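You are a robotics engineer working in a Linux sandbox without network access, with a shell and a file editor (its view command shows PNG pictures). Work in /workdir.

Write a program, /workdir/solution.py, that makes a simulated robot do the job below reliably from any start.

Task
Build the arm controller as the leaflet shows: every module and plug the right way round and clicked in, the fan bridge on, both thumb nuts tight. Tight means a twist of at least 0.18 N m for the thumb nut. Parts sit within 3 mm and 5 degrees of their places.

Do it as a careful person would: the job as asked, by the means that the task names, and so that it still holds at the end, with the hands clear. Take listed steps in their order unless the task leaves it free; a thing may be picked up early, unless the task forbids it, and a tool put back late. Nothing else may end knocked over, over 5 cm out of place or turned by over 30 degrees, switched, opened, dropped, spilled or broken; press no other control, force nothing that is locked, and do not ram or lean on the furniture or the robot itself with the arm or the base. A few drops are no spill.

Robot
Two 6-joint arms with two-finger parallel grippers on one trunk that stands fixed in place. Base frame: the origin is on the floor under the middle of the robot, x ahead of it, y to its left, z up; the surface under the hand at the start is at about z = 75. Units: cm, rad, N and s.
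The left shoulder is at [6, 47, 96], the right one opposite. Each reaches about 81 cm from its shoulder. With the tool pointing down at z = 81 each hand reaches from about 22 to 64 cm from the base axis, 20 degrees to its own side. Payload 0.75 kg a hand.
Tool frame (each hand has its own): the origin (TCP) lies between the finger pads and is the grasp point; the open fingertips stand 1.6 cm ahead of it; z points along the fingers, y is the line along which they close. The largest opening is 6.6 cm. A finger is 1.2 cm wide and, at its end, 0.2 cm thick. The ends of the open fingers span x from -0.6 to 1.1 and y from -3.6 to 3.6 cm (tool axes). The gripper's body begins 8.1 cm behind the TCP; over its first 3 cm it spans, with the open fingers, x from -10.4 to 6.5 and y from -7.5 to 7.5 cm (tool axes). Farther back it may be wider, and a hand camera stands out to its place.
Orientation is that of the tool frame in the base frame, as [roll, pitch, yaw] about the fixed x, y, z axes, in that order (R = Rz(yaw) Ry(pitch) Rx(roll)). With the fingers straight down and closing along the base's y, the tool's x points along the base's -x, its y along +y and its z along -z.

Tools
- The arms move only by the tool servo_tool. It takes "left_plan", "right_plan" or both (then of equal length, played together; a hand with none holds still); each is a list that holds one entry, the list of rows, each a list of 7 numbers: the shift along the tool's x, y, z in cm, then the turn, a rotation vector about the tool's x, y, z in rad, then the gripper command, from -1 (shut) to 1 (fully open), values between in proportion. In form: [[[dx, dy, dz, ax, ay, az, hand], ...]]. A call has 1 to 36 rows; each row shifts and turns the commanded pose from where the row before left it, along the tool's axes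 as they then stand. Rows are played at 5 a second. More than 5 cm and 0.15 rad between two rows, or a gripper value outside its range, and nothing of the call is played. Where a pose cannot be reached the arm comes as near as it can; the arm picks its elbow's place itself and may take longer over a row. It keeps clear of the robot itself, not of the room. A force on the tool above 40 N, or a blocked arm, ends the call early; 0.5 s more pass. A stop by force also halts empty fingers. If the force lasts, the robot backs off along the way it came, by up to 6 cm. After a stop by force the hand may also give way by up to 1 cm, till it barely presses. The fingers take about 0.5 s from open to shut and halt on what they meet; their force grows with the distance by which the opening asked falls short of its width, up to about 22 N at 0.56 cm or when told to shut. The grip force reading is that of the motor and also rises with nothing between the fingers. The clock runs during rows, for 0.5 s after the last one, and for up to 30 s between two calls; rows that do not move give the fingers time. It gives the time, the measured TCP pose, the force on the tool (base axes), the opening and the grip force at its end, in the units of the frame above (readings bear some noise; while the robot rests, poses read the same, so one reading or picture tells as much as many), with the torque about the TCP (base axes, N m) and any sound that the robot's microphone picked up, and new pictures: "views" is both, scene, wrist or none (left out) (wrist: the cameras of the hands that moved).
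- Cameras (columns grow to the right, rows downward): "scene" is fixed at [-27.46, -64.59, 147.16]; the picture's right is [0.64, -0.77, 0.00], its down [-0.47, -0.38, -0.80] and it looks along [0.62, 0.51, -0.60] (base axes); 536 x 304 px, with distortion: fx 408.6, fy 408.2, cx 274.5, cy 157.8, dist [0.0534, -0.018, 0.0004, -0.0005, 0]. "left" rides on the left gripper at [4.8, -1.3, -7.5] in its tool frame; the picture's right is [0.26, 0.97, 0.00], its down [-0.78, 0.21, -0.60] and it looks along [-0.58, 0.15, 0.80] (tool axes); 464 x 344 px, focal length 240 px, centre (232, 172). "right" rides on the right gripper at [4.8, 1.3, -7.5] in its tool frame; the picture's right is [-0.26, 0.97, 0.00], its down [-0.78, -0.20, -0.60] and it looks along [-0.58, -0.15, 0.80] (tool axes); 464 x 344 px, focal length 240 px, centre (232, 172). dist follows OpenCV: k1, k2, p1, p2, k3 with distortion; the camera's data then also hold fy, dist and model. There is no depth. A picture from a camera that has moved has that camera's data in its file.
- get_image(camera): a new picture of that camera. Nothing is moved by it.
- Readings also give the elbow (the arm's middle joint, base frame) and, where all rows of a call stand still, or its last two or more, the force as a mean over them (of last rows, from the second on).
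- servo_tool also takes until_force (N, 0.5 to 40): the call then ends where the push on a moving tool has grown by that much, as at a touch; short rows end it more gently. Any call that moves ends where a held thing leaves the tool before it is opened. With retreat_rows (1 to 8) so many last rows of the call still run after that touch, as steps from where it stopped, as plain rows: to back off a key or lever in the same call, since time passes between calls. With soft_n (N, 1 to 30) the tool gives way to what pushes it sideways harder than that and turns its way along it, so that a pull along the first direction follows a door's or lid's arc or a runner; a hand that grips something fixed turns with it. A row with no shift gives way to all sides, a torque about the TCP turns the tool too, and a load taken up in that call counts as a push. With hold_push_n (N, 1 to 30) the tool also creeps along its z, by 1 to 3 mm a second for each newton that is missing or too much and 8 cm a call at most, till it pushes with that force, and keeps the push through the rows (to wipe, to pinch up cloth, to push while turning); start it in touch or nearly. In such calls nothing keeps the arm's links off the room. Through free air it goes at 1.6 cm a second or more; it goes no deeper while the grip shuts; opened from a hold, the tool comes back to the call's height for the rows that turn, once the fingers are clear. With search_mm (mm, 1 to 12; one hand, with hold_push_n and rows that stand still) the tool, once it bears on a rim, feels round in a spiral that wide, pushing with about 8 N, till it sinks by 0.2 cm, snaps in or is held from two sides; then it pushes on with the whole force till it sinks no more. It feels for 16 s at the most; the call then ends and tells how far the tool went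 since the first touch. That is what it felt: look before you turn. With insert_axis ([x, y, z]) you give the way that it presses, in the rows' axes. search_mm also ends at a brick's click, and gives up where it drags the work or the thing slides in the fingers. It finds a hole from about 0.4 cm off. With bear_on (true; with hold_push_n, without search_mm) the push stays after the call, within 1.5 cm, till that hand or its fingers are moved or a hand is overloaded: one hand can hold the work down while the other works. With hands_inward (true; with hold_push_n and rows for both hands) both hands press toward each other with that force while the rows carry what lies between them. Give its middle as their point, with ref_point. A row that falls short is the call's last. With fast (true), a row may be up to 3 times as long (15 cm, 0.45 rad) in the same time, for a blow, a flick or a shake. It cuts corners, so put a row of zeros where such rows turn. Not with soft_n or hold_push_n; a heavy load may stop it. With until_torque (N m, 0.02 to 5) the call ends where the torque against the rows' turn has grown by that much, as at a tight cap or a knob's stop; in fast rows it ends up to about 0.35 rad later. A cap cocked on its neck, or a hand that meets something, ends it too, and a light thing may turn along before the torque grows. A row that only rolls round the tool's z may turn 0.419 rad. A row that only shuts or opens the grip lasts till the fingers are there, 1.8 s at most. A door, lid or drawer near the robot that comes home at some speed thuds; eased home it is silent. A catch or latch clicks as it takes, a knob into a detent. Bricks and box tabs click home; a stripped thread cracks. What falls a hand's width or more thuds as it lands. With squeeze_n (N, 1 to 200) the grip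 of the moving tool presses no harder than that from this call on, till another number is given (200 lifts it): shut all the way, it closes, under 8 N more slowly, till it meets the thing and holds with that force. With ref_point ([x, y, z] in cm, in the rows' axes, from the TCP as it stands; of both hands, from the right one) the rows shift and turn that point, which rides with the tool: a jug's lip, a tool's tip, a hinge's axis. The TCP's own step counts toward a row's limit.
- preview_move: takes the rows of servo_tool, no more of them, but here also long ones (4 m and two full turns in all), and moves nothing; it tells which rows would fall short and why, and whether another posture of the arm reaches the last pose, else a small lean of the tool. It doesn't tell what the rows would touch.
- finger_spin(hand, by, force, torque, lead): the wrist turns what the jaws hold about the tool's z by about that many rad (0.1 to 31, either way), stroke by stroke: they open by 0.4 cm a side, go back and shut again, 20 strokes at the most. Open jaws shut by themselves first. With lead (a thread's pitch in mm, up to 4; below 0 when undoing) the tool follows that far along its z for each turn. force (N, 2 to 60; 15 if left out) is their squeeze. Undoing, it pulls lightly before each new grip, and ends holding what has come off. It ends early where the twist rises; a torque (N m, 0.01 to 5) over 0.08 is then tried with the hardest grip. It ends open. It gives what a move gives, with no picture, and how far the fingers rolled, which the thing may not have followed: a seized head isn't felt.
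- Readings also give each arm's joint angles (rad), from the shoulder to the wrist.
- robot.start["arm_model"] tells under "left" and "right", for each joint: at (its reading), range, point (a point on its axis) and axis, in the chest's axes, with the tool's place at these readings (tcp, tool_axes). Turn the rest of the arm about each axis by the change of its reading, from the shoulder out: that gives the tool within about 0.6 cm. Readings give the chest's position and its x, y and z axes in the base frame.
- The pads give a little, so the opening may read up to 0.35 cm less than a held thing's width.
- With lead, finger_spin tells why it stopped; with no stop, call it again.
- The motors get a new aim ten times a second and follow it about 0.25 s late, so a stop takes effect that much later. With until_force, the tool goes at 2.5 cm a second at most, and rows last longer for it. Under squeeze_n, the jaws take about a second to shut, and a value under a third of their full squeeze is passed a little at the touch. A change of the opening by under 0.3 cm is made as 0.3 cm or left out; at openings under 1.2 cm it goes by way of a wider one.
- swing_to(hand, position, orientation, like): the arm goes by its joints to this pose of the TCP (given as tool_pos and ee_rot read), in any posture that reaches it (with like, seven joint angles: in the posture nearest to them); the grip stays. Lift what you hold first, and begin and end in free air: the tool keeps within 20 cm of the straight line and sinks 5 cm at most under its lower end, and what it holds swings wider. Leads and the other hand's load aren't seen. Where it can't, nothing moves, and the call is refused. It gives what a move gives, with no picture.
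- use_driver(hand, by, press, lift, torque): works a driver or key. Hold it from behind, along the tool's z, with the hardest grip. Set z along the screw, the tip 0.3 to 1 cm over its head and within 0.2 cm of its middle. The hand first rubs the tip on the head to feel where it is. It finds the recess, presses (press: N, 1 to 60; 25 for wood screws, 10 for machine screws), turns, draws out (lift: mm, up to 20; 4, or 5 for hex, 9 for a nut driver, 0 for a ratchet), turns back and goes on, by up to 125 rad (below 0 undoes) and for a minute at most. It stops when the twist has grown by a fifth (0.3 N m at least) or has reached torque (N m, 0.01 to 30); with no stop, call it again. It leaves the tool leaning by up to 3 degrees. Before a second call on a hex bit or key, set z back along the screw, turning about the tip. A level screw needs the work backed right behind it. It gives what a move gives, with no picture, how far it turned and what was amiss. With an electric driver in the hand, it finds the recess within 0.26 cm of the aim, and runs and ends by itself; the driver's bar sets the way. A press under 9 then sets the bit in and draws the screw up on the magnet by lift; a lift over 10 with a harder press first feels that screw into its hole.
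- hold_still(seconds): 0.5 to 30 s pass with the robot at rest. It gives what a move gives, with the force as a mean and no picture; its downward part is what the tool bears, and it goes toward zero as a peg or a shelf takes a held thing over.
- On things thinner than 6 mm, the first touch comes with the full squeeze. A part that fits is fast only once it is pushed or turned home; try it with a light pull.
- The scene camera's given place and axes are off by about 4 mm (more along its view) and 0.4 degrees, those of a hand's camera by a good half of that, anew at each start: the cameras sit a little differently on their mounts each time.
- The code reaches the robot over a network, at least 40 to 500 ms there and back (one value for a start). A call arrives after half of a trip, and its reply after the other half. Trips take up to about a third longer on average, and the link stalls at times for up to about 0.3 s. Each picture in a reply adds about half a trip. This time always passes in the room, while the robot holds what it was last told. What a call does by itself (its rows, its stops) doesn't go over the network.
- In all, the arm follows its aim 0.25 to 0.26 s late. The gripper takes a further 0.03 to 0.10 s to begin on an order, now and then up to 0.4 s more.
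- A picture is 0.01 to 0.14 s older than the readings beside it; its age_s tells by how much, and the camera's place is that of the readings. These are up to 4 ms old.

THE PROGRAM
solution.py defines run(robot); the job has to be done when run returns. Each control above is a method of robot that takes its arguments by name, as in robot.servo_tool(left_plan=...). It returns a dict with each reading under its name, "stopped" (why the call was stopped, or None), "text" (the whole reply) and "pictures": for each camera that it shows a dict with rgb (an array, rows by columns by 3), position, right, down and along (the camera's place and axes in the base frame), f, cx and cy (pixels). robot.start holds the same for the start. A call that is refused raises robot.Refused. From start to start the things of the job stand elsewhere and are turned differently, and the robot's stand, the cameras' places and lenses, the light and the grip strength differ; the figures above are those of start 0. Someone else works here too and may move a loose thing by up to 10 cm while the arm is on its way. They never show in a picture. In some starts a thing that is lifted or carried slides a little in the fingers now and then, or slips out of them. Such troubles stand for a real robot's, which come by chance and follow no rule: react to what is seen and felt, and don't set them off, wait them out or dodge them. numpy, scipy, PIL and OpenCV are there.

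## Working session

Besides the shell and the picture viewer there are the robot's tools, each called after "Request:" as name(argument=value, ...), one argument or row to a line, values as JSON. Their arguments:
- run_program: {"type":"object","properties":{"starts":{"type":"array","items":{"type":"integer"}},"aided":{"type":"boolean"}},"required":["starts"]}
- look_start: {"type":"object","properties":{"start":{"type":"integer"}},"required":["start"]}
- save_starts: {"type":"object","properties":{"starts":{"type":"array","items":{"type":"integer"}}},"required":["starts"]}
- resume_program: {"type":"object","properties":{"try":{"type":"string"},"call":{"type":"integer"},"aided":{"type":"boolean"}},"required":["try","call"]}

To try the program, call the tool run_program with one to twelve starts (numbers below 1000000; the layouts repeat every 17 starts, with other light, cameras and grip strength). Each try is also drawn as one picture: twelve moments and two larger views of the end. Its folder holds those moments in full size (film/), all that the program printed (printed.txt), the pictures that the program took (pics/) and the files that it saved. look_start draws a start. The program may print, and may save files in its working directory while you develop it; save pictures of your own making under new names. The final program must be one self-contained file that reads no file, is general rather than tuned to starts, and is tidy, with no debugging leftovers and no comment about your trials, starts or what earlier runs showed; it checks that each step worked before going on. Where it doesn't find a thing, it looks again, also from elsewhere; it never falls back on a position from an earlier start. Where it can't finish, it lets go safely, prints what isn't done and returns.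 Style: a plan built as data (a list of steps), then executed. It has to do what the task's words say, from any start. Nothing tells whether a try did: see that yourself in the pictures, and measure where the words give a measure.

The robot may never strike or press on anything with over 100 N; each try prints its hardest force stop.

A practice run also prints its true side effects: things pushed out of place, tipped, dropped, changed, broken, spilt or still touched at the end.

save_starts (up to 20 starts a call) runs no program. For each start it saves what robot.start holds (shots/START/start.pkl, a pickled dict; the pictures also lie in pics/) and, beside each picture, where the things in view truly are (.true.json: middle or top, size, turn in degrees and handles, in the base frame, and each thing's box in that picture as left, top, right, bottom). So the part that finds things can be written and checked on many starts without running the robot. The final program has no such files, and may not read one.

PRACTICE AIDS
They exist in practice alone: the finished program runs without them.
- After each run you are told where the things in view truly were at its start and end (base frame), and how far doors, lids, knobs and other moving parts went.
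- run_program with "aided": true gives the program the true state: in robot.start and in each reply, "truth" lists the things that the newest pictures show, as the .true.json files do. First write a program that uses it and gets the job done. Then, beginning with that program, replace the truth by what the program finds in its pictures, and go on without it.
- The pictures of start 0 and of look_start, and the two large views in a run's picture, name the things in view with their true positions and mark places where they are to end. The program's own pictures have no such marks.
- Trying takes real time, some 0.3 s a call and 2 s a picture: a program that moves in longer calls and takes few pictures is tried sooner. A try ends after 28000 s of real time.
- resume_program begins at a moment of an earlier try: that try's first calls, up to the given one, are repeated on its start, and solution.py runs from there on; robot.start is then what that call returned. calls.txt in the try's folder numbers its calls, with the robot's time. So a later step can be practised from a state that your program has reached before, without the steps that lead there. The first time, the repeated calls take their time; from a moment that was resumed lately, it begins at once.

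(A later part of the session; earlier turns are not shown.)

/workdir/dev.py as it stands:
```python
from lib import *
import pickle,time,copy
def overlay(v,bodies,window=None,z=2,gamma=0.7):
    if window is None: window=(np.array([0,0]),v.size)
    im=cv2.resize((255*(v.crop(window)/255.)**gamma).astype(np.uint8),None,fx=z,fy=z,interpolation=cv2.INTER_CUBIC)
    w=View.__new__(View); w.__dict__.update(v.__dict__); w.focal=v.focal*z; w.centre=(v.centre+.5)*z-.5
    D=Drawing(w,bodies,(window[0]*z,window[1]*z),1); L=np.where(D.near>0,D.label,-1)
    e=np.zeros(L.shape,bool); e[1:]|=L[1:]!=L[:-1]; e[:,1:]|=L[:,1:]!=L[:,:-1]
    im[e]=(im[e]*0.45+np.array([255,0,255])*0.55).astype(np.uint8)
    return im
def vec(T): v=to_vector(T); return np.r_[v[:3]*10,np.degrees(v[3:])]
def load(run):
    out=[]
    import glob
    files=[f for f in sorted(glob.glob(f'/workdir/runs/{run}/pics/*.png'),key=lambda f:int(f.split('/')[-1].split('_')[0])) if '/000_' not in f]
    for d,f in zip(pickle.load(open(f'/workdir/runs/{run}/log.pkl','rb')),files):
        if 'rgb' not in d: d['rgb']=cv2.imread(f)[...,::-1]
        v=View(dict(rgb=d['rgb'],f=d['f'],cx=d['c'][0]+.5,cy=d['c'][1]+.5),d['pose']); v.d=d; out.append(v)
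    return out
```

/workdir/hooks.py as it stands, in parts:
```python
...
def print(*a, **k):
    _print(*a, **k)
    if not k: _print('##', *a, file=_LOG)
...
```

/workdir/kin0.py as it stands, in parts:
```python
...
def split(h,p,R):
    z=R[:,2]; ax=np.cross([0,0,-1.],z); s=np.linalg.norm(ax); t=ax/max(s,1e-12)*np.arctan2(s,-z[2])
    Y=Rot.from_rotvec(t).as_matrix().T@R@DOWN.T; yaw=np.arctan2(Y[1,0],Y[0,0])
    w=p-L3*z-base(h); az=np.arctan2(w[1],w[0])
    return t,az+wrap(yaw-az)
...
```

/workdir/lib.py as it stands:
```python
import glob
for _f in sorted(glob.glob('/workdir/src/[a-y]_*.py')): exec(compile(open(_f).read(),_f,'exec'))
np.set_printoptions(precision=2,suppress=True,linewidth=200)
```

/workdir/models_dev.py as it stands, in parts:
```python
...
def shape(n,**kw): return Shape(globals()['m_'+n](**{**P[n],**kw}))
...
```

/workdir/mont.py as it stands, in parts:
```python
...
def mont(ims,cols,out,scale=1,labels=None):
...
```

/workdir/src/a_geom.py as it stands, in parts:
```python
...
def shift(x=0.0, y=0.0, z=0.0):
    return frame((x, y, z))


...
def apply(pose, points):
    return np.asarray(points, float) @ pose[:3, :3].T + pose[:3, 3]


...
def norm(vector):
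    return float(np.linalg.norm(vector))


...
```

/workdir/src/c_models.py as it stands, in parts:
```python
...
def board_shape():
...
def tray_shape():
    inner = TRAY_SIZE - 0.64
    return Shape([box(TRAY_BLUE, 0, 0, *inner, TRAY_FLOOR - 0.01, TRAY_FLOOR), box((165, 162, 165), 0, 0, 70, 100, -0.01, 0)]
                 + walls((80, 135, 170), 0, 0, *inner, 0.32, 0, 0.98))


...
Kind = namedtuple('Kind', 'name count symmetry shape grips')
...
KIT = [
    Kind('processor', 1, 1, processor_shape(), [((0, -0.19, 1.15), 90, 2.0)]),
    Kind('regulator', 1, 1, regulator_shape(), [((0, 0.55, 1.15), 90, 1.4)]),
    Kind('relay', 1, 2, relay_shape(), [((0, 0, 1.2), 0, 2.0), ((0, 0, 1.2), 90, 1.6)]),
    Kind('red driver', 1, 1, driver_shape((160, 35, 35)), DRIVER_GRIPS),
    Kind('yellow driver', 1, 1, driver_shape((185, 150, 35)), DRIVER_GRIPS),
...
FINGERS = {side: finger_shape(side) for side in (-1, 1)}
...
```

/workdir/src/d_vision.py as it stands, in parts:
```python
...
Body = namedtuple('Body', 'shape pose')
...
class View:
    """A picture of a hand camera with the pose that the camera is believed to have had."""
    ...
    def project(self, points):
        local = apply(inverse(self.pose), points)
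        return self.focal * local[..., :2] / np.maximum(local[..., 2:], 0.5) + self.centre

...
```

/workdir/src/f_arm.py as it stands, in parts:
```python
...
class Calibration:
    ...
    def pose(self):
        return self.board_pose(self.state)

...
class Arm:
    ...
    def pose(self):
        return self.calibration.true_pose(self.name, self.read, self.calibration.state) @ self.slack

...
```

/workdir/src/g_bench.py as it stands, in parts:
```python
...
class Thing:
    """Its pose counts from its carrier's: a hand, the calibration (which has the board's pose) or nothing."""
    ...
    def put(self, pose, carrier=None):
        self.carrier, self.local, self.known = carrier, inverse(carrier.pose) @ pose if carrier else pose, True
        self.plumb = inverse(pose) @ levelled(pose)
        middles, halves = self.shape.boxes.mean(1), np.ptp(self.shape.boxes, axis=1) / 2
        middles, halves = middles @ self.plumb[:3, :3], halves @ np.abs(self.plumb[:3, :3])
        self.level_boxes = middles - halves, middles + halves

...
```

```bash
cd /workdir && export OMP_NUM_THREADS=1; cat mont.py; cat > cr.py <<'E'
# cr.py  out  RUN:look,look:x,y,z ... : crops round a place, plain and with the belief drawn
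from dev import *
from mont import mont
import sys
SH={k.name:k.shape for k in KIT}; SH['board']=board_shape(); SH['tray']=tray_shape()
def bodies(v): return [Body(SH[n],p) for n,p in v.d['things'] if p is not None]+[Body(FINGERS[s],v.d['tool']@shift(y=s*v.d['w']/2)) for s in (-1,1)]
def crop_at(v,p,r=3.2):
    c=v.project(np.array(p,float)); R=int(r*v.focal/norm(v.pose[:3,3]-p)); lo=np.clip(c.astype(int)-R,0,v.size-2*R); return lo,lo+2*R
if __name__=='__main__':
    ims=[];lab=[]
    for a in sys.argv[1:]:
        run,ls,p=a.split(':'); V=load(run); p=np.array(eval(p))
        for l in ls.split(','):
            v=V[int(l)]; w=crop_at(v,p); z=max(1,round(300/(w[1][0]-w[0][0])))
            ims+=[cv2.resize(overlay(v,B,w,z),(300,300)) for B in ([],bodies(v))]; lab+=[run[9:]+'/'+l]*2
    mont(ims,6,'v/a.png',1,lab)
E
python3 cr.py 031_start17:25,26,27:45.6,1.6,76.8 031_start16:19,20,21,22,23,18:51,-1.5,76.5 031_start17:34,35,36:39.1,7.8,78.6
```

```text
import cv2,numpy as np,pickle
def mont(ims,cols,out,scale=1,labels=None):
    ims=[cv2.resize(np.ascontiguousarray(i),None,fx=scale,fy=scale,interpolation=cv2.INTER_CUBIC) for i in ims]
    if labels:
        for i,l in zip(ims,labels): cv2.putText(i,str(l),(4,16),0,0.55,(255,0,255),2)
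    H=max(i.shape[0] for i in ims);W=max(i.shape[1] for i in ims)
    ims=[np.pad(i,((0,H-i.shape[0]),(0,W-i.shape[1]),(0,0))) for i in ims]
    while len(ims)%cols: ims.append(ims[0]*0)
    cv2.imwrite(out,np.vstack([np.hstack(ims[i:i+cols]) for i in range(0,len(ims),cols)])[...,::-1])
```

View /workdir/v/a.png

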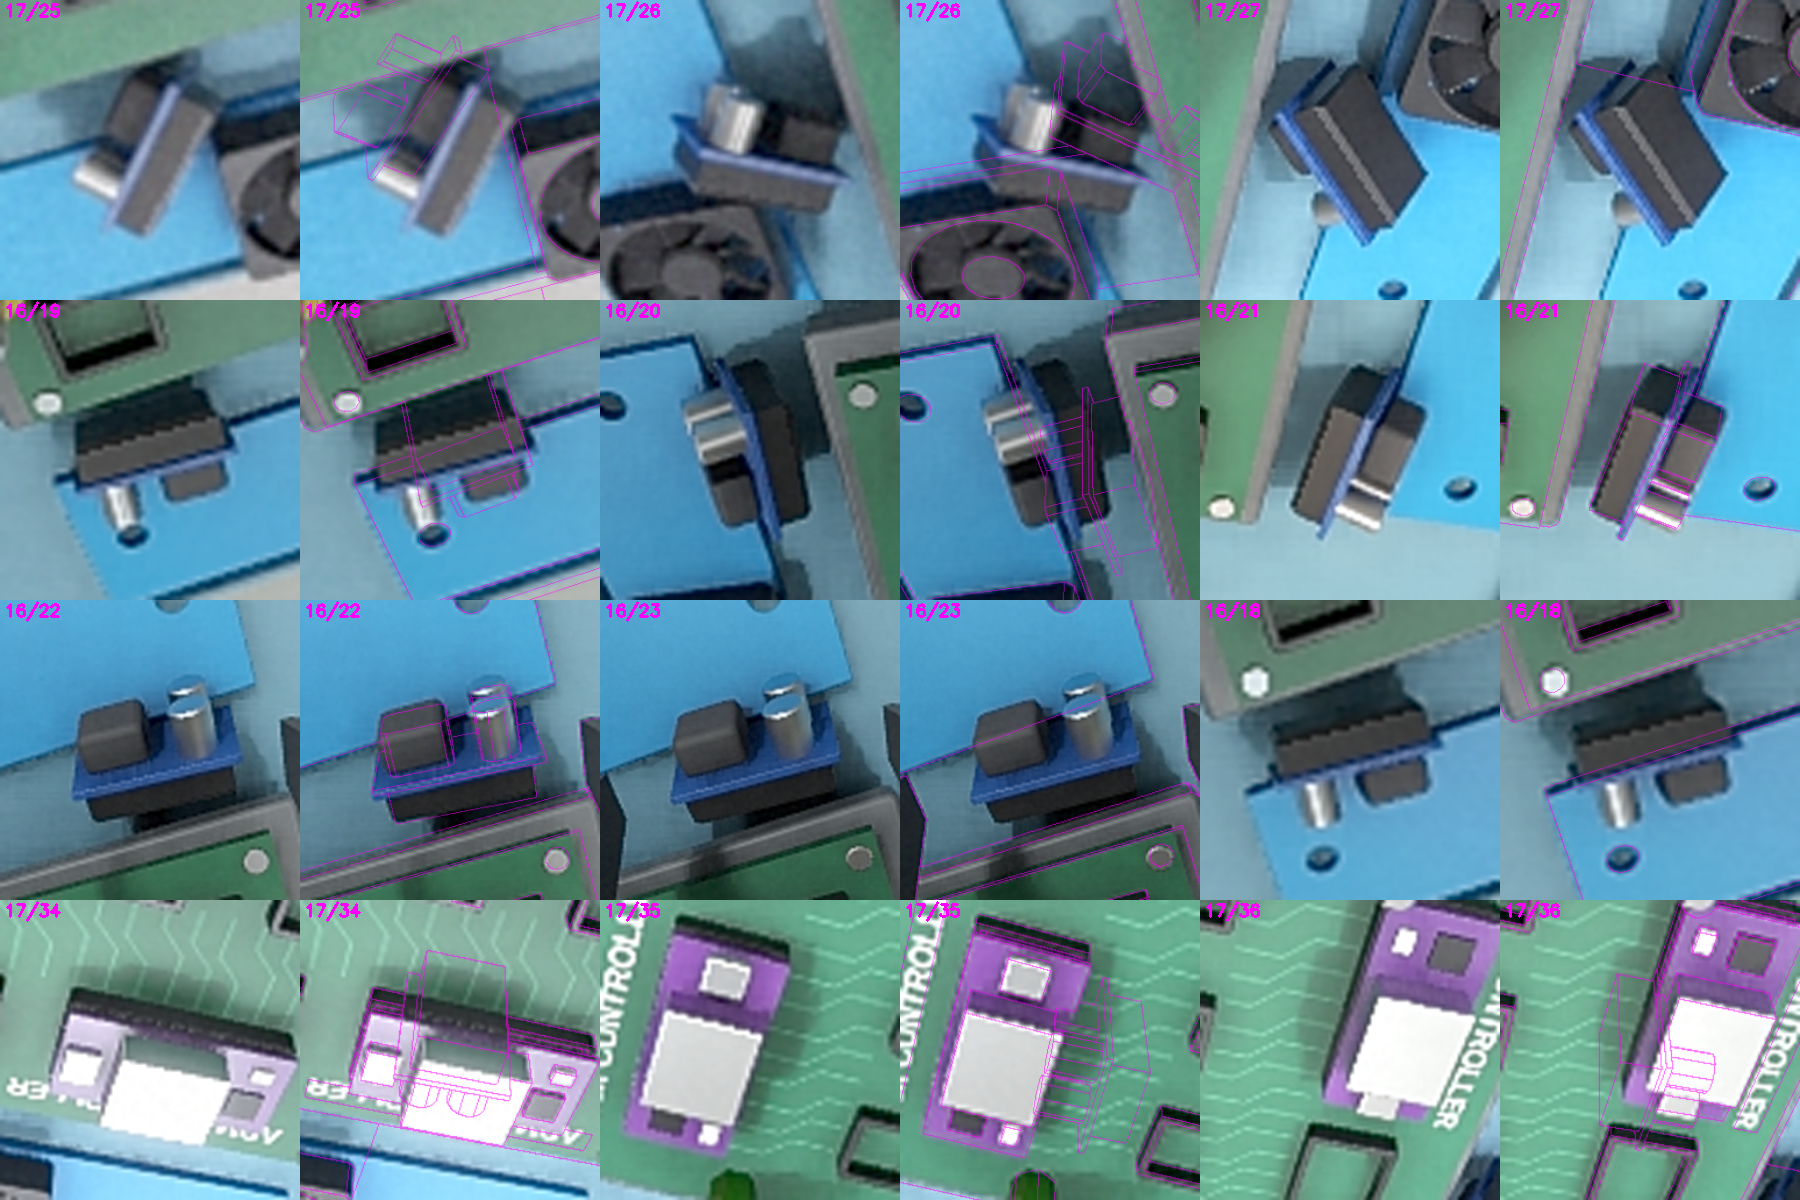

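```bash
cd /workdir && cat > mkset.py <<'E'
# mkset.py RUNGLOB out.pkl : every examine of these runs as a test case
import glob,re,pickle,sys,numpy as np
cases=[]
for f in sorted(glob.glob(f'runs/{sys.argv[1]}/log.txt')):
    run=f.split('/')[1]; looks=[]; seen=[]; drop=False
    for l in open(f):
        m=re.match(r'\s+look (\d+)',l)
        if m: looks.append(int(m[1]))
        if 'TEST DROP' in l: drop=True
        m=re.match(r'\s+settle (.+?) (\d) (\S+) \(array\(\[(.*?)\]\), array\(\[(.*?)\]',l)
        if m:
            p=np.array(eval(m[4])); up=np.array(eval(m[5])); n=int(m[2])
            if sum(k==m[1] and np.linalg.norm(q-p)<2.5 for k,q in seen)>=2: continue
            seen.append((m[1],p)); cases.append(dict(run=run,looks=sorted(set(looks))[-n:],kind=m[1],score=float(m[3]),p=p,up=up,first=drop)); drop=False
pickle.dump(cases,open(sys.argv[2],'wb')); print(len(cases))
for i,c in enumerate(cases): print(i,c['run'][9:],c['kind'][:9],c['looks'][0],len(c['looks']),c['score'],c['p'].round(0).astype(int).tolist(),'%.1f'%c['up'][2],'D'*c['first'],end=' | ' if i%3<2 else '\n')
E
python3 mkset.py '031_*' set31.pkl | tr -d ',' ; grep -c "joint 2 at its end" runs/029*/log.txt | tr '\n' ' '; grep -c "robot's body" runs/029*/log.txt | cut -d: -f2 | tr '\n' ' '
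```

```text
88
0 11 relay 24 3 0.84 [37 -4 77] 1.0  | 1 11 red drive 35 3 0.72 [38 21 77] 1.0 D | 2 11 red drive 40 3 0.73 [38 21 77] 1.0 
3 14 red drive 26 3 0.82 [31 28 78] 1.0 D | 4 14 yellow dr 37 2 0.74 [34 38 76] 1.0 D | 5 14 white dri 47 3 0.27 [58 15 76] 0.1 D
6 14 white dri 51 3 0.35 [50 29 76] 1.0  | 7 14 white dri 64 3 0.18 [19 18 76] -0.0  | 8 14 white dri 68 2 0.4 [20 1 76] 1.0 
9 14 white dri 72 2 0.42 [19 1 76] -0.1  | 10 14 white dri 81 3 0.38 [23 4 76] 0.1  | 11 14 white dri 85 3 0.16 [48 9 76] 0.0 
12 14 white dri 98 3 0.19 [19 18 76] -0.1  | 13 14 white dri 105 3 0.17 [20 28 76] -0.0  | 14 14 white dri 113 1 0.3 [41 -7 76] -0.1 
15 14 white dri 117 2 0.4 [44 -6 76] 0.0  | 16 14 white dri 123 1 0.4 [45 -12 76] 0.1  | 17 15 relay 28 3 0.76 [42 -2 77] 1.0 D
18 15 red drive 39 3 0.79 [35 22 77] -1.0 D | 19 15 red drive 45 2 0.84 [41 25 76] -0.1  | 20 15 red drive 50 2 0.83 [41 25 76] -0.2 
21 15 terminal  75 3 0.76 [34 -1 77] 1.0 D | 22 16 regulator 19 3 0.6 [51 -2 76] 0.2 D | 23 16 regulator 25 2 0.31 [70 -4 76] 1.0 
24 16 regulator 28 3 0.32 [52 4 78] -0.0  | 25 16 regulator 32 3 0.51 [51 -2 76] 0.2  | 26 16 regulator 111 3 0.33 [52 5 78] 1.0 
27 16 regulator 115 3 0.06 [31 -2 77] 0.1  | 28 16 regulator 151 3 0.23 [31 0 76] 0.1  | 29 16 regulator 162 3 0.47 [45 8 79] -0.0 
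30 16 regulator 169 3 -0.0 [27 4 77] 0.0  | 31 16 regulator 175 3 0.48 [45 8 79] -0.0  | 32 16 regulator 181 2 0.35 [54 23 77] 0.1 
33 16 regulator 184 2 0.31 [52 26 76] 1.0  | 34 16 regulator 192 2 0.28 [52 25 76] -0.0  | 35 16 regulator 196 3 0.31 [44 17 76] 1.0 
36 16 regulator 200 2 0.34 [54 23 77] 0.1  | 37 16 regulator 208 3 0.13 [31 14 76] -0.0  | 38 16 regulator 224 3 0.26 [62 17 76] -1.0 
39 16 regulator 238 2 0.34 [70 -9 76] 1.0  | 40 16 regulator 241 2 0.42 [36 28 76] -0.0  | 41 16 regulator 263 3 0.04 [30 15 76] -0.1 
42 16 regulator 272 3 0.26 [31 -8 76] 0.0  | 43 16 regulator 276 2 0.21 [29 -23 77] -0.0  | 44 16 regulator 287 3 0.34 [44 16 77] -0.0 
45 16 regulator 295 2 0.34 [70 -8 76] 1.0  | 46 16 regulator 298 2 0.5 [36 27 76] 0.0  | 47 17 processor 10 2 0.73 [44 22 76] 1.0 
48 17 regulator 25 3 0.28 [45 1 76] 1.0 D | 49 17 regulator 29 3 0.3 [25 -4 76] -0.0  | 50 17 regulator 34 3 0.41 [39 8 79] -0.0 
51 17 regulator 40 3 0.19 [48 12 76] -1.0  | 52 17 regulator 44 2 0.29 [23 18 76] 0.1  | 53 17 regulator 47 2 0.27 [29 22 76] -0.1 
54 17 regulator 50 3 0.21 [46 13 77] 0.1  | 55 17 regulator 56 3 0.32 [45 1 77] -0.0  | 56 17 regulator 60 3 0.22 [33 -4 77] 1.0 
57 17 regulator 64 3 0.29 [47 5 78] -0.0  | 58 17 regulator 68 2 0.36 [63 -9 76] 1.0  | 59 17 regulator 71 1 0.58 [64 -25 76] 0.0 
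60 17 regulator 76 2 0.15 [60 -15 77] -0.0  | 61 20 red drive 31 3 0.79 [31 13 78] 1.0 D | 62 20 white dri 47 3 0.31 [33 14 78] 1.0 D
63 20 white dri 51 3 0.23 [21 7 76] 0.1  | 64 20 white dri 55 3 0.71 [29 15 77] 1.0  | 65 20 terminal  73 2 0.84 [32 -13 77] 1.0 
66 20 thumb nut 93 3 0.76 [30 -7 76] 1.0 D | 67 22 regulator 17 3 0.71 [36 -2 76] 1.0 D | 68 22 relay 31 2 0.86 [37 -9 77] 1.0 D
69 22 white dri 51 3 0.32 [43 19 76] 0.1 D | 70 22 white dri 55 3 0.28 [19 11 84] 0.1  | 71 22 white dri 59 3 0.68 [24 20 76] 1.0 
72 22 terminal  70 3 0.51 [23 13 78] 1.0 D | 73 22 terminal  76 3 0.62 [23 -2 76] 0.0  | 74 22 terminal  82 2 0.78 [23 -11 77] 1.0 
75 22 terminal  92 2 0.75 [25 -5 76] -0.0  | 76 22 terminal  97 2 0.75 [38 -8 76] -0.0  | 77 22 terminal  102 2 0.75 [38 -8 76] -0.1 
78 24 regulator 17 3 0.76 [37 14 78] 1.0 D | 79 24 yellow dr 38 3 0.68 [35 20 78] -0.1 D | 80 24 yellow dr 44 3 0.66 [39 28 76] -0.1 
81 24 yellow dr 50 2 0.71 [40 32 76] -0.1  | 82 24 yellow dr 55 2 0.73 [39 31 76] -0.1  | 83 26 yellow dr 51 3 0.72 [32 23 77] 1.0 D
84 26 thumb nut 83 3 0.72 [36 -3 76] 1.0 D | 85 4 processor 10 3 0.81 [45 15 79] 1.0 D | 86 4 regulator 27 3 0.57 [50 4 77] -1.0 D
87 4 regulator 32 3 0.64 [50 4 77] -1.0  | runs/029_start0/log.txt:0 runs/029_start1/log.txt:0 runs/029_start12/log.txt:0 runs/029_start13/log.txt:0 runs/029_start3/log.txt:0 runs/029_start5/log.txt:0 runs/029_start6/log.txt:0 runs/029_start7/log.txt:0 runs/029_start8/log.txt:0 runs/029_start9/log.txt:0 0 0 0 0 0 0 0 0 0 0 
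```

```bash
cd /workdir && export OMP_NUM_THREADS=1; cat > cs.py <<'E'
from cr import *
import functools
CASES=pickle.load(open('set31.pkl','rb')); KIND={k.name:k for k in KIT}
@functools.lru_cache(2)
def meta(run):
    import glob
    return pickle.load(open(f'runs/{run}/log.pkl','rb')),[f for f in sorted(glob.glob(f'runs/{run}/pics/*.png'),key=lambda f:int(f.split('/')[-1].split('_')[0])) if '/000_' not in f]
def getview(run,l):
    D,F=meta(run); d=D[l]; v=View(dict(rgb=cv2.imread(F[l])[...,::-1],f=d['f'],cx=d['c'][0]+.5,cy=d['c'][1]+.5),d['pose']); v.d=d; return v
NAMES=['tray','board']+[k.name for k in KIT for _ in range(k.count)]
def case(i):
    c=CASES[i]; V=[getview(c['run'],l) for l in c['looks']]; k=KIND[c['kind']]
    T0=meta(c['run'])[0][c['looks'][0]-(len(V)==1)]['things']
    j=min((j for j,(n,p) in enumerate(T0) if n==k.name and p is not None),key=lambda j:norm(T0[j][1][:3,3]-c['p']))
    scenes=[(v,[Body(SH[n],p) for m,(n,p) in enumerate(v.d['things']) if p is not None and m!=j]+[Body(FINGERS[s],v.d['tool']@shift(y=s*v.d['w']/2)) for s in (-1,1)]) for v in V]
    things=[]
    for m,(n,p) in enumerate(V[-1].d['things']):
        if p is not None and m!=j: t=Thing(Kind(n,1,1,SH[n],[])); t.put(p); things.append(t)
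    return scenes,k,apply(T0[j][1],k.shape.middle),things
def show(items,cols=12,size=150):
    ims=[];lab=[]
    for i,pose in items:
        scenes,k,mid,_=case(i); p=CASES[i]['p'] if pose is None else apply(pose,k.shape.middle)
        for n in range(3):
            v,o=scenes[n%len(scenes)]; w=crop_at(v,p,2.8); z=max(1,round(size/(w[1][0]-w[0][0])))
            ims.append(cv2.resize(overlay(v,[] if pose is None else [Body(k.shape,pose)],w,z),(size,size))); lab.append(i if n==0 else '')
    mont(ims,cols,'v/a.png',1,lab)
if __name__=='__main__': show([(int(a),None) for a in sys.argv[1:]])
E
python3 cs.py 22 48 55 62 69 72 73 86 87 29 46 40 59 8 5 6 15 24 57 54 51 14 16 10
```

```text
Traceback (most recent call last):
  File "/workdir/cs.py", line 28, in <module>
    if __name__=='__main__': show([(int(a),None) for a in sys.argv[1:]])
                             ~~~~^^^^^^^^^^^^^^^^^^^^^^^^^^^^^^^^^^^^^^^
  File "/workdir/cs.py", line 23, in show
    scenes,k,mid,_=case(i); p=CASES[i]['p'] if pose is None else apply(pose,k.shape.middle)
                   ~~~~^^^
  File "/workdir/cs.py", line 14, in case
    j=min((j for j,(n,p) in enumerate(T0) if n==k.name and p is not None),key=lambda j:norm(T0[j][1][:3,3]-c['p']))
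ValueError: min() iterable argument is empty
```

View /workdir/v/a.png

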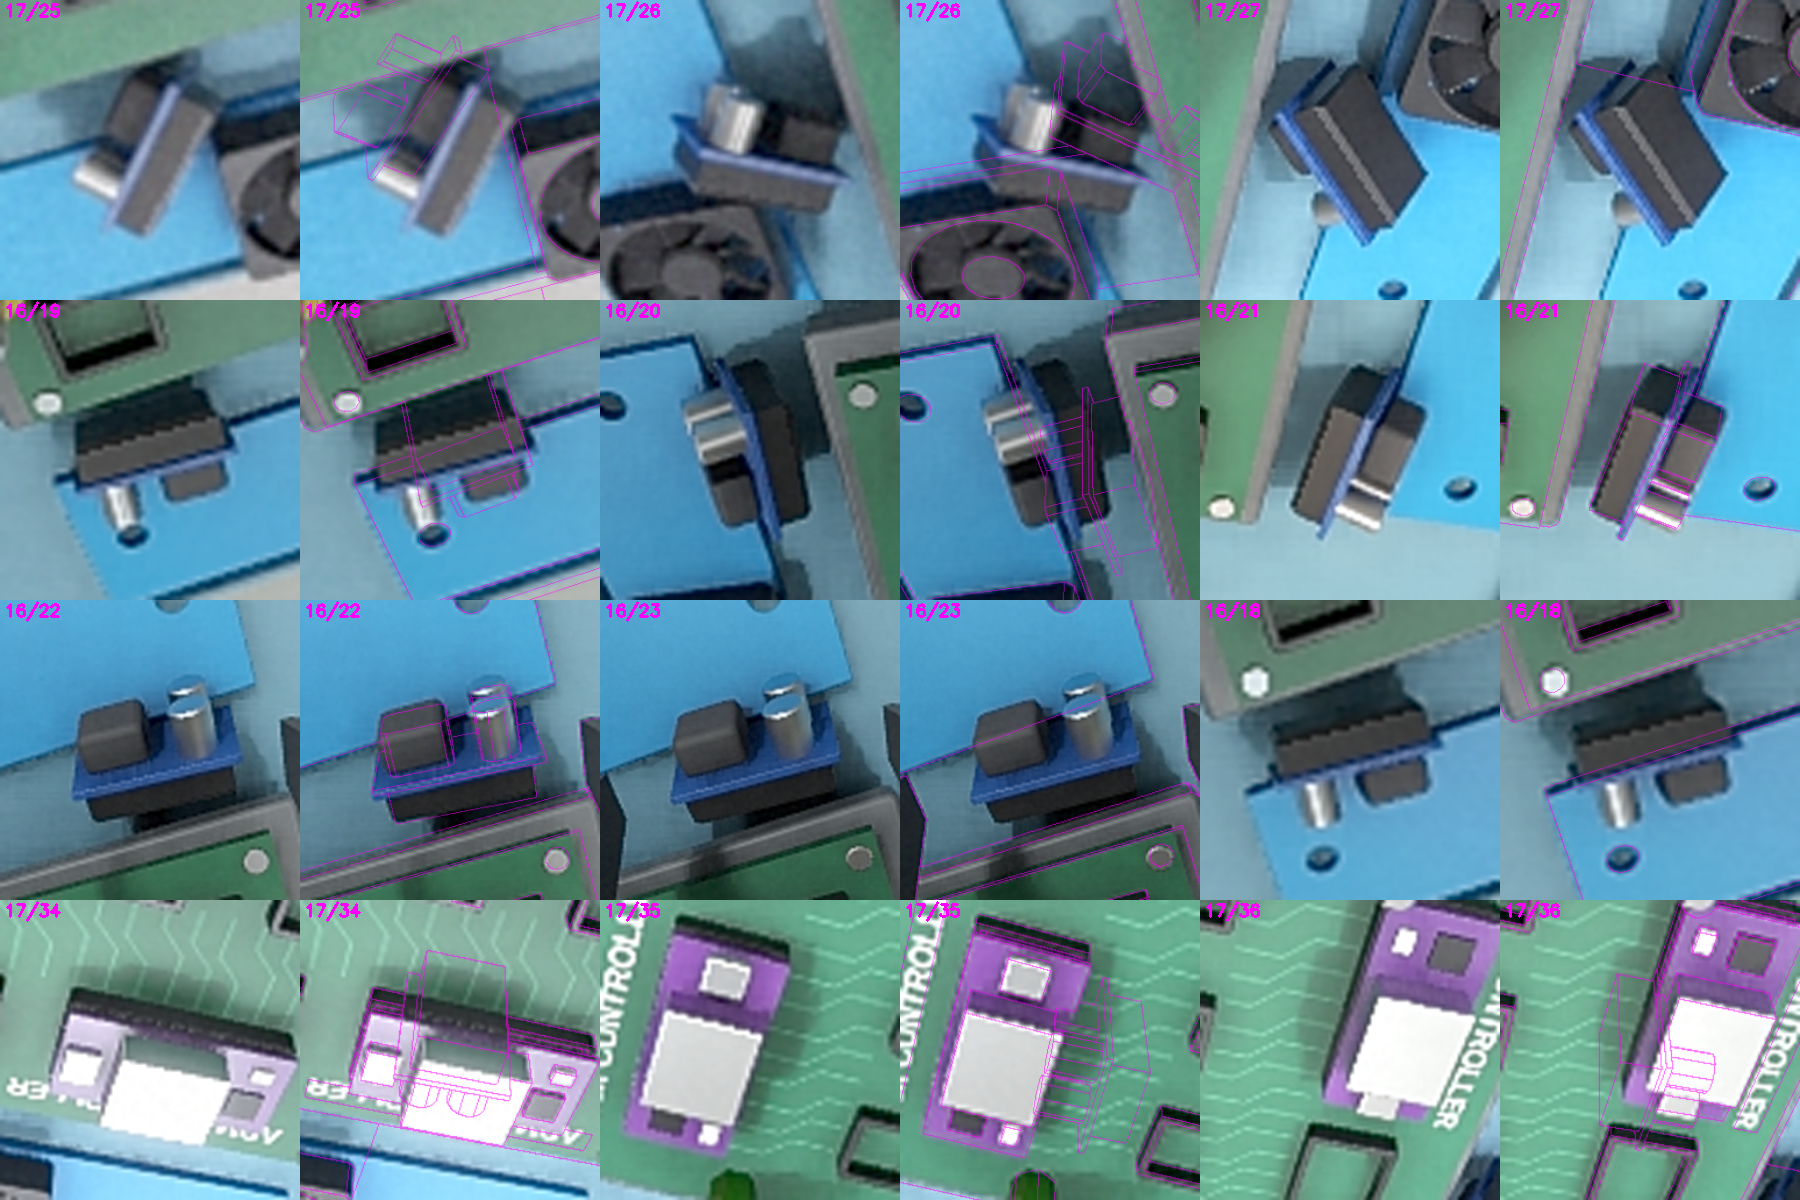

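```bash
cd /workdir && ls && wc -l src/* && cat src/a_geom.py src/b_shape.py src/c_models.py
```

```text
P.json
__pycache__
build.py
bundle.log
bundle.py
cr.py
cs.py
d_vision_old.py
data.py
dev.py
drops.py
ed.py
fake.py
fing.npy
fing.py
head0.py
hooks.py
kin0.py
lg.sh
lib.py
m.py
mkset.py
models_dev.py
mont.py
nutset.pkl
nutset.py
old
ov.py
pics
poses.pkl
runs
scene_dev.py
set31.pkl
shots
solution.py
src
start0
t1.py
t10.py
t11.py
t12.py
t2.py
t3.py
t4.py
t5.py
t6.py
t7.py
t8.py
t9.py
up.py
v
x1.py
x2.py
x3_nut.py
x4_drop.py
   80 src/a_geom.py
   66 src/b_shape.py
  148 src/c_models.py
  287 src/d_vision.py
   58 src/e_kin.py
  273 src/f_arm.py
  441 src/g_bench.py
  144 src/h_grasp.py
  294 src/i_steps.py
   68 src/j_plan.py
 1859 total
from collections import deque, namedtuple

import cv2
import numpy as np
from scipy import sparse
from scipy.linalg import block_diag
from scipy.spatial.transform import Rotation


# ---------------------------------------------------------------- poses (4 x 4, cm)

def frame(position=(0, 0, 0), axes=None):
    pose = np.eye(4)
    pose[:3, 3] = position
    if axes is not None:
        pose[:3, :3] = axes
    return pose


def turn(x=0.0, y=0.0, z=0.0):
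    """Pose of a pure turn, given as a rotation vector."""
    return frame(axes=Rotation.from_rotvec([x, y, z]).as_matrix())


def shift(x=0.0, y=0.0, z=0.0):
    return frame((x, y, z))


def inverse(pose):
    return frame(-pose[:3, :3].T @ pose[:3, 3], pose[:3, :3].T)


def apply(pose, points):
    return np.asarray(points, float) @ pose[:3, :3].T + pose[:3, 3]


def to_vector(pose):
    return np.r_[pose[:3, 3], Rotation.from_matrix(pose[:3, :3]).as_rotvec()]


def from_vector(vector):
    return frame(vector[:3], Rotation.from_rotvec(vector[3:]).as_matrix())


def heading(pose):
    return float(np.arctan2(pose[1, 0] - pose[0, 1], pose[0, 0] + pose[1, 1]))


def slant(pose):
    """The angle between a pose's z and the plumb line."""
    return float(np.arccos(np.clip(pose[2, 2], -1, 1)))


def levelled(pose):
    """The upright pose at the same place whose x lies under the most level of this pose's axes."""
    x, y = pose[:2, np.argmin(np.abs(pose[2, :3]))]
    return shift(*pose[:3, 3]) @ turn(z=np.arctan2(y, x))


def lattice(low, high, spacing):
    """Points that fill a box, its corners among them."""
    lines = [np.linspace(a, b, int(np.ceil((b - a) / spacing)) + 1) for a, b in zip(low, high)]
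    return np.stack(np.meshgrid(*lines), -1).reshape(-1, len(lines))


def wrap(angle):
    return (angle + np.pi) % (2 * np.pi) - np.pi


def norm(vector):
    return float(np.linalg.norm(vector))


def unit(vector):
    return np.asarray(vector, float) / norm(vector)


def spreads(*values):
    return np.diag(np.square(values))


# ---------------------------------------------------------------- solids

def prism(colour, ring, z0, z1):
    ring = np.asarray(ring, float)
    return colour, np.c_[ring, np.full(len(ring), z0)], np.c_[ring, np.full(len(ring), z1)]


def box(colour, x, y, size_x, size_y, z0, z1, bevel=0.0):
    a, b = size_x / 2, size_y / 2
    half = [(a, b - bevel), (a - bevel, b), (bevel - a, b), (-a, b - bevel)] if bevel else [(a, b), (-a, b)]
    return prism(colour, np.r_[half, -np.array(half)] + (x, y), z0, z1)


def cylinder(colour, x, y, radius, z0, z1, sides=16, phase=0.0):
    angles = phase + np.arange(sides) * 2 * np.pi / sides
    return prism(colour, np.c_[x + radius * np.cos(angles), y + radius * np.sin(angles)], z0, z1)


def walls(colour, x, y, size_x, size_y, thickness, z0, z1):
    """Four walls round an opening of the given size."""
    t = thickness
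    return ([box(colour, x + s * (size_x + t) / 2, y, t, size_y + 2 * t, z0, z1) for s in (-1, 1)]
            + [box(colour, x, y + s * (size_y + t) / 2, size_x, t, z0, z1) for s in (-1, 1)])


class Shape:
    """Convex solids. Faces with one colour and one facing share a shade; colour None is not compared.

    Sheen is the colour that a polished thing takes on where it faces sideways.
    """

    def __init__(self, solids, sheen=None):
        points, self.faces, normals, self.shade_of, shades = [], [], [], [], {}
        for colour, low, high in solids:
            n, first = len(low), len(points)
            points += [*low, *high]
            rings = [n + np.arange(n), np.arange(n)[::-1]]
            if norm(high - low) > 0.05:
                rings += [np.array([i, (i + 1) % n, n + (i + 1) % n, n + i]) for i in range(n)]
            for ring in rings:
                corners = np.array([points[first + i] for i in ring])
                normal = np.cross(corners, np.roll(corners, -1, 0)).sum(0)
                normal /= norm(normal)
                level = abs(normal[2]) > 0.7
                facing = 'level' if level else round(np.arctan2(normal[1], normal[0]) * 4 / np.pi + 0.01) % 8
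                self.faces.append(first + ring)
                normals.append(normal)
                self.shade_of.append(shades.setdefault((colour, facing), len(shades)) if colour else -1)
        self.points, self.normals = np.array(points), np.array(normals)
        self.boxes = np.array([(np.vstack(rings).min(0), np.vstack(rings).max(0)) for _, *rings in solids])
        self.low, self.high = self.points.min(0), self.points.max(0)
        self.middle, self.radius = (self.low + self.high) / 2, norm(self.high - self.low) / 2
        self.anchors = np.array([ring[0] for ring in self.faces])
        self.colours = np.array([colour for colour, _ in shades]).reshape(-1, 3)
        self.side_colours = np.minimum(self.colours, sheen) if sheen else 0.7 * self.colours
        self.facings = self.normals[[self.shade_of.index(i) for i in range(len(shades))]]
        self.waist = max(self.boxes, key=lambda box: np.prod((box[1] - box[0])[:2])).mean(0)

    def shades(self, pose):
        """The usual shades under light from above."""
        return self.side_colours + (self.colours - self.side_colours) * np.abs(self.facings @ pose[2, :3])[:, None]

    def resting(self, pose):
        """This pose shifted so that the middle is over the origin and the lowest point at its height."""
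        return shift(*-apply(pose, self.middle)[:2], -apply(pose, self.points)[:, 2].min()) @ pose


# ---------------------------------------------------------------- the kit
# Each thing's origin is the middle of its underside; its axes are the board's once it is in place:
# x from the drivers toward the processor, y toward the BASE socket.

BLACK, DARK, STEEL = (22, 22, 25), (48, 48, 52), (175, 175, 178)
TRAY_BLUE, BOARD_GREEN = (90, 145, 178), (42, 100, 68)
PCB_TOP, SOCKET_TOP, POST_TOP, STUD_TOP = 1.72, 2.14, 4.66, 6.0
PCB_SIZE, TRAY_SIZE = np.array([11.04, 17.36]), np.array([20.9, 49.9])
TABLE, TRAY_FLOOR = 75.0, 0.4

SOCKETS = {                                       # middle and size of the opening
    'processor': (2.625, 3.62, 2.14, 4.97),
    'regulator': (2.63, -2.21, 1.96, 3.15),
    'relay': (3.64, -6.61, 1.35, 1.72),
    'BASE': (-2.50, 5.435, 1.94, 1.555),
    'LIFT': (-2.50, 1.715, 1.94, 1.555),
    'GRIP': (-2.50, -2.00, 1.94, 1.555),
    'inner terminal': (-0.80, -5.62, 1.14, 2.05),
    'outer terminal': (-4.30, -6.21, 1.14, 2.05),
}
STUDS = {'first stud': (0.83, 7.835), 'second stud': (0.83, -7.835)}


def board_shape():
    solids = [box((85, 85, 95), 0, 0, 12, 18.4, 0.2, 1.12, 0.15), box(BOARD_GREEN, 0, 0, *PCB_SIZE, PCB_TOP - 0.16, PCB_TOP)]
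    solids += [cylinder(STEEL, x, y, 0.24, PCB_TOP, PCB_TOP + 0.005, 12) for x in (-5.09, 5.09) for y in (-8.12, 8.12)]
    for socket in SOCKETS.values():
        solids += walls(DARK, *socket, 0.135, PCB_TOP, SOCKET_TOP)
    for i, (x, y) in enumerate(STUDS.values()):
        solids += [cylinder((45, 70 + i, 20), x, y, 0.57, PCB_TOP, POST_TOP, 6, np.pi / 6),
                   cylinder((150, 125 + i, 35), x, y, 0.57, POST_TOP, POST_TOP + 0.005, 6, np.pi / 6),
                   cylinder((150, 150 + i, 150), x, y, 0.27, POST_TOP, STUD_TOP, 12)]
    lettering = [(4.8, 3.75, 7.3), (-4.45, 5.6, 2.3), (-4.45, 1.8, 2.3), (-4.45, -1.95, 2.3)]
    return Shape(solids + [box(None, x, y, 0.6, length, PCB_TOP, PCB_TOP + 0.003) for x, y, length in lettering])


def tray_shape():
    inner = TRAY_SIZE - 0.64
    return Shape([box(TRAY_BLUE, 0, 0, *inner, TRAY_FLOOR - 0.01, TRAY_FLOOR), box((165, 162, 165), 0, 0, 70, 100, -0.01, 0)]
                 + walls((80, 135, 170), 0, 0, *inner, 0.32, 0, 0.98))


def processor_shape():
    return Shape([box(DARK, 0, 0, 1.9, 4.7, 0, 0.8), box((90, 45, 125), 0, 0, 2.42, 5.19, 0.8, 0.94),
                  box(STEEL, 0, -0.19, 1.98, 2.38, 0.94, 1.88), box((176, 176, 178), 0, -2.085, 0.86, 0.73, 0.94, 1.28),
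                  box(DARK, 0.3, 1.8, 0.76, 0.76, 0.94, 1.13), box((180, 175, 170), -0.7, 1.9, 0.35, 0.49, 0.94, 1.2)])


def regulator_shape():
    return Shape([box(DARK, 0, 0, 1.7, 2.9, 0, 0.8), box((35, 55, 130), 0, 0, 2.23, 3.4, 0.8, 0.92),
                  box((65, 65, 70), 0, 0.7, 1.29, 1.31, 0.92, 1.82, 0.12)]
                 + [cylinder(STEEL, x, -0.895, 0.4, 0.92, 1.9) for x in (-0.495, 0.495)])


def relay_shape():
    return Shape([box(DARK, 0, 0, 1.08, 1.45, 0, 0.75), box((225, 135, 40), 0, 0, 1.57, 1.965, 0.75, 2.35)])


def driver_shape(colour):
    fin, bed = tuple(0.95 * np.array(colour)), tuple(0.5 * np.array(colour))
    return Shape([box(DARK, 0, 0, 1.65, 1.35, 0, 0.8), box(colour, 0, 0, 2.2, 1.81, 0.8, 0.94),
                  box(bed, 0.305, 0, 1.385, 1.38, 0.94, 1.23), box(DARK, -0.73, 0.4, 0.29, 0.375, 0.94, 1.13),
                  cylinder(STEEL, -0.75, -0.4, 0.21, 0.94, 1.15, 12)]
                 + [box(fin, 0.305, 0.313 * i, 1.385, 0.128, 1.23, 2.2) for i in range(-2, 3)])


def plug_shape():
    poles = (-0.75, -0.25, 0.25, 0.75)
    return Shape([box((35, 120, 65), 0, 0, 0.9, 1.75, 0, 0.76), box((60, 165, 95), 0, 0, 1.36, 2.16, 0.76, 2.2)]
                 + [cylinder(STEEL, 0.21, y, 0.185, 2.2, 2.205, 12) for y in poles]
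                 + [box(BLACK, -0.68, y, 0.02, 0.295, 1.09, 1.51) for y in poles])


def bridge_shape():
    return Shape([box((30, 135, 215), 0, 0, 4.4, 18.0, 0, 0.36), box(DARK, 0, 0, 3.97, 3.94, 0.36, 1.56, 0.2),
                  cylinder((30, 30, 36), 0, 0, 1.865, 1.56, 1.562, 24), cylinder((70, 70, 76), 0, 0, 0.71, 1.56, 1.564)]
                 + [cylinder((35, 75, 110), 0, y, 0.37, 0.36, 0.365) for y in (-7.84, 7.84)])


def nut_shape():
    top = [((175, 138, 45), 1.305), ((145, 105, 22), 1.245), ((175, 138, 46), 0.385), (BLACK, 0.335)]
    underside = [((110, 80, 20), 0.75), ((165, 130, 40), 0.69), (BLACK, 0.335)]
    return Shape([cylinder((165, 130, 45), 0, 0, 1.305, 0.42, 1.35, 32), cylinder((160, 125, 30), 0, 0, 0.75, 0.01, 0.42)]
                 + [cylinder(colour, 0, 0, radius, 1.35, 1.353 + 0.003 * i, 32) for i, (colour, radius) in enumerate(top)]
                 + [cylinder(colour, 0, 0, radius, 0.006 - 0.003 * i, 0.01) for i, (colour, radius) in enumerate(underside)],
                 sheen=(65, 90, 55))


# A grip is the fingertips' place on the part, the heading of the line across the jaws and the part's width there.
# Symmetry tells how often a part looks the same in a full turn; 0 is round.
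Kind = namedtuple('Kind', 'name count symmetry shape grips')
DRIVER_GRIPS = [((0.3, 0, 1.2), 0, 1.4)]
KIT = [
    Kind('processor', 1, 1, processor_shape(), [((0, -0.19, 1.15), 90, 2.0)]),
    Kind('regulator', 1, 1, regulator_shape(), [((0, 0.55, 1.15), 90, 1.4)]),
    Kind('relay', 1, 2, relay_shape(), [((0, 0, 1.2), 0, 2.0), ((0, 0, 1.2), 90, 1.6)]),
    Kind('red driver', 1, 1, driver_shape((160, 35, 35)), DRIVER_GRIPS),
    Kind('yellow driver', 1, 1, driver_shape((185, 150, 35)), DRIVER_GRIPS),
    Kind('white driver', 1, 1, driver_shape((175, 175, 180)), DRIVER_GRIPS),
    Kind('terminal plug', 2, 1, plug_shape(), [((0, 0, 1.2), 0, 2.2), ((0, 0, 1.2), 90, 1.4)]),
    Kind('fan bridge', 1, 2, bridge_shape(), [((0, 0, 0.7), 0, 4.0), ((0, 0, 0.7), 90, 4.0)]),
    Kind('thumb nut', 2, 0, nut_shape(), [((0, 0, 0.45), angle, 2.6) for angle in (0, 45, 90, 135)]),
]


def postures(kind):
    """For each face that a part can lie on, the upright one first, its poses at enough headings."""
    faces = [turn(), turn(x=np.pi), turn(y=np.pi / 2), turn(x=np.pi / 2), turn(y=-np.pi / 2), turn(x=-np.pi / 2)]
    steps = 4 * int(np.ceil(1.75 * kind.shape.radius))
    for i, face in enumerate(faces[:(3, 6, 4)[kind.symmetry]]):
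        count = steps if i > 1 else steps // kind.symmetry if kind.symmetry else 1
        if np.ptp(apply(face, kind.shape.points)[:, 2]) < 4:
            yield [kind.shape.resting(turn(z=2 * np.pi * step / steps) @ face) for step in range(count)]


def finger_shape(side):
    """A finger and its carrier in the tool's axes, with the jaws shut."""
    def section(z, x0, x1, y0, y1):
        return np.array([(x1, y1, z), (x0, y1, z), (x0, y0, z), (x1, y0, z)])

    carrier = np.array([(1.9, -3.8), (2.45, -4.2), (2.75, -4.8), (2.7, -5.4), (2.2, -6.0), (2.1, -8.1), (-1.5, -8.1), (-1.5, -3.8)])
    solids = [(section(-6.0, -2.8, 2.32, 0.7, 3.55), section(1.5, -0.13, 0.82, 0, 0.3)),
              (np.insert(carrier, 1, 3.6, 1), np.insert(carrier, 1, 0.6, 1))]
    return Shape([(None, (a * [1, side, 1])[::side], (b * [1, side, 1])[::side]) for a, b in solids])


BARE_FLOOR = Shape([box(TRAY_BLUE, 0, 0, 100, 100, -0.01, 0)])
FINGERS = {side: finger_shape(side) for side in (-1, 1)}
FINGERTIP = np.array([0.35, 0.0, 1.5])
PALM_POINTS = np.vstack([lattice((-10.4, -7.5, -7.8), (6.5, 7.5, -7.8), 1.5), cylinder(None, 0, 0, 4.5, -20, -20, 8)[1]])
FINGER_EDGES = np.array([[(0.58, 0, 1.496), (0.06, 0, 1.506)],
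                         [(-0.258, 0.035, 1.148), (-1.576, 0.392, -2.549)],
                         [(0.865, 0.407, 1.253), (1.362, 1.468, -1.2)]])


def finger_points(finger):
    shank = np.linspace(finger.points[4:8], finger.points[:4], 20)
    return np.vstack([*shank, *(shank + np.roll(shank, 1, 1)) / 2, finger.points[8:]])


FINGER_POINTS = {side: finger_points(finger) for side, finger in FINGERS.items()}


def open_fingers(opening):
    """Points on the outside of both fingers, in the tool's axes."""
    return np.vstack([points + (0, side * opening / 2, 0) for side, points in FINGER_POINTS.items()])
```

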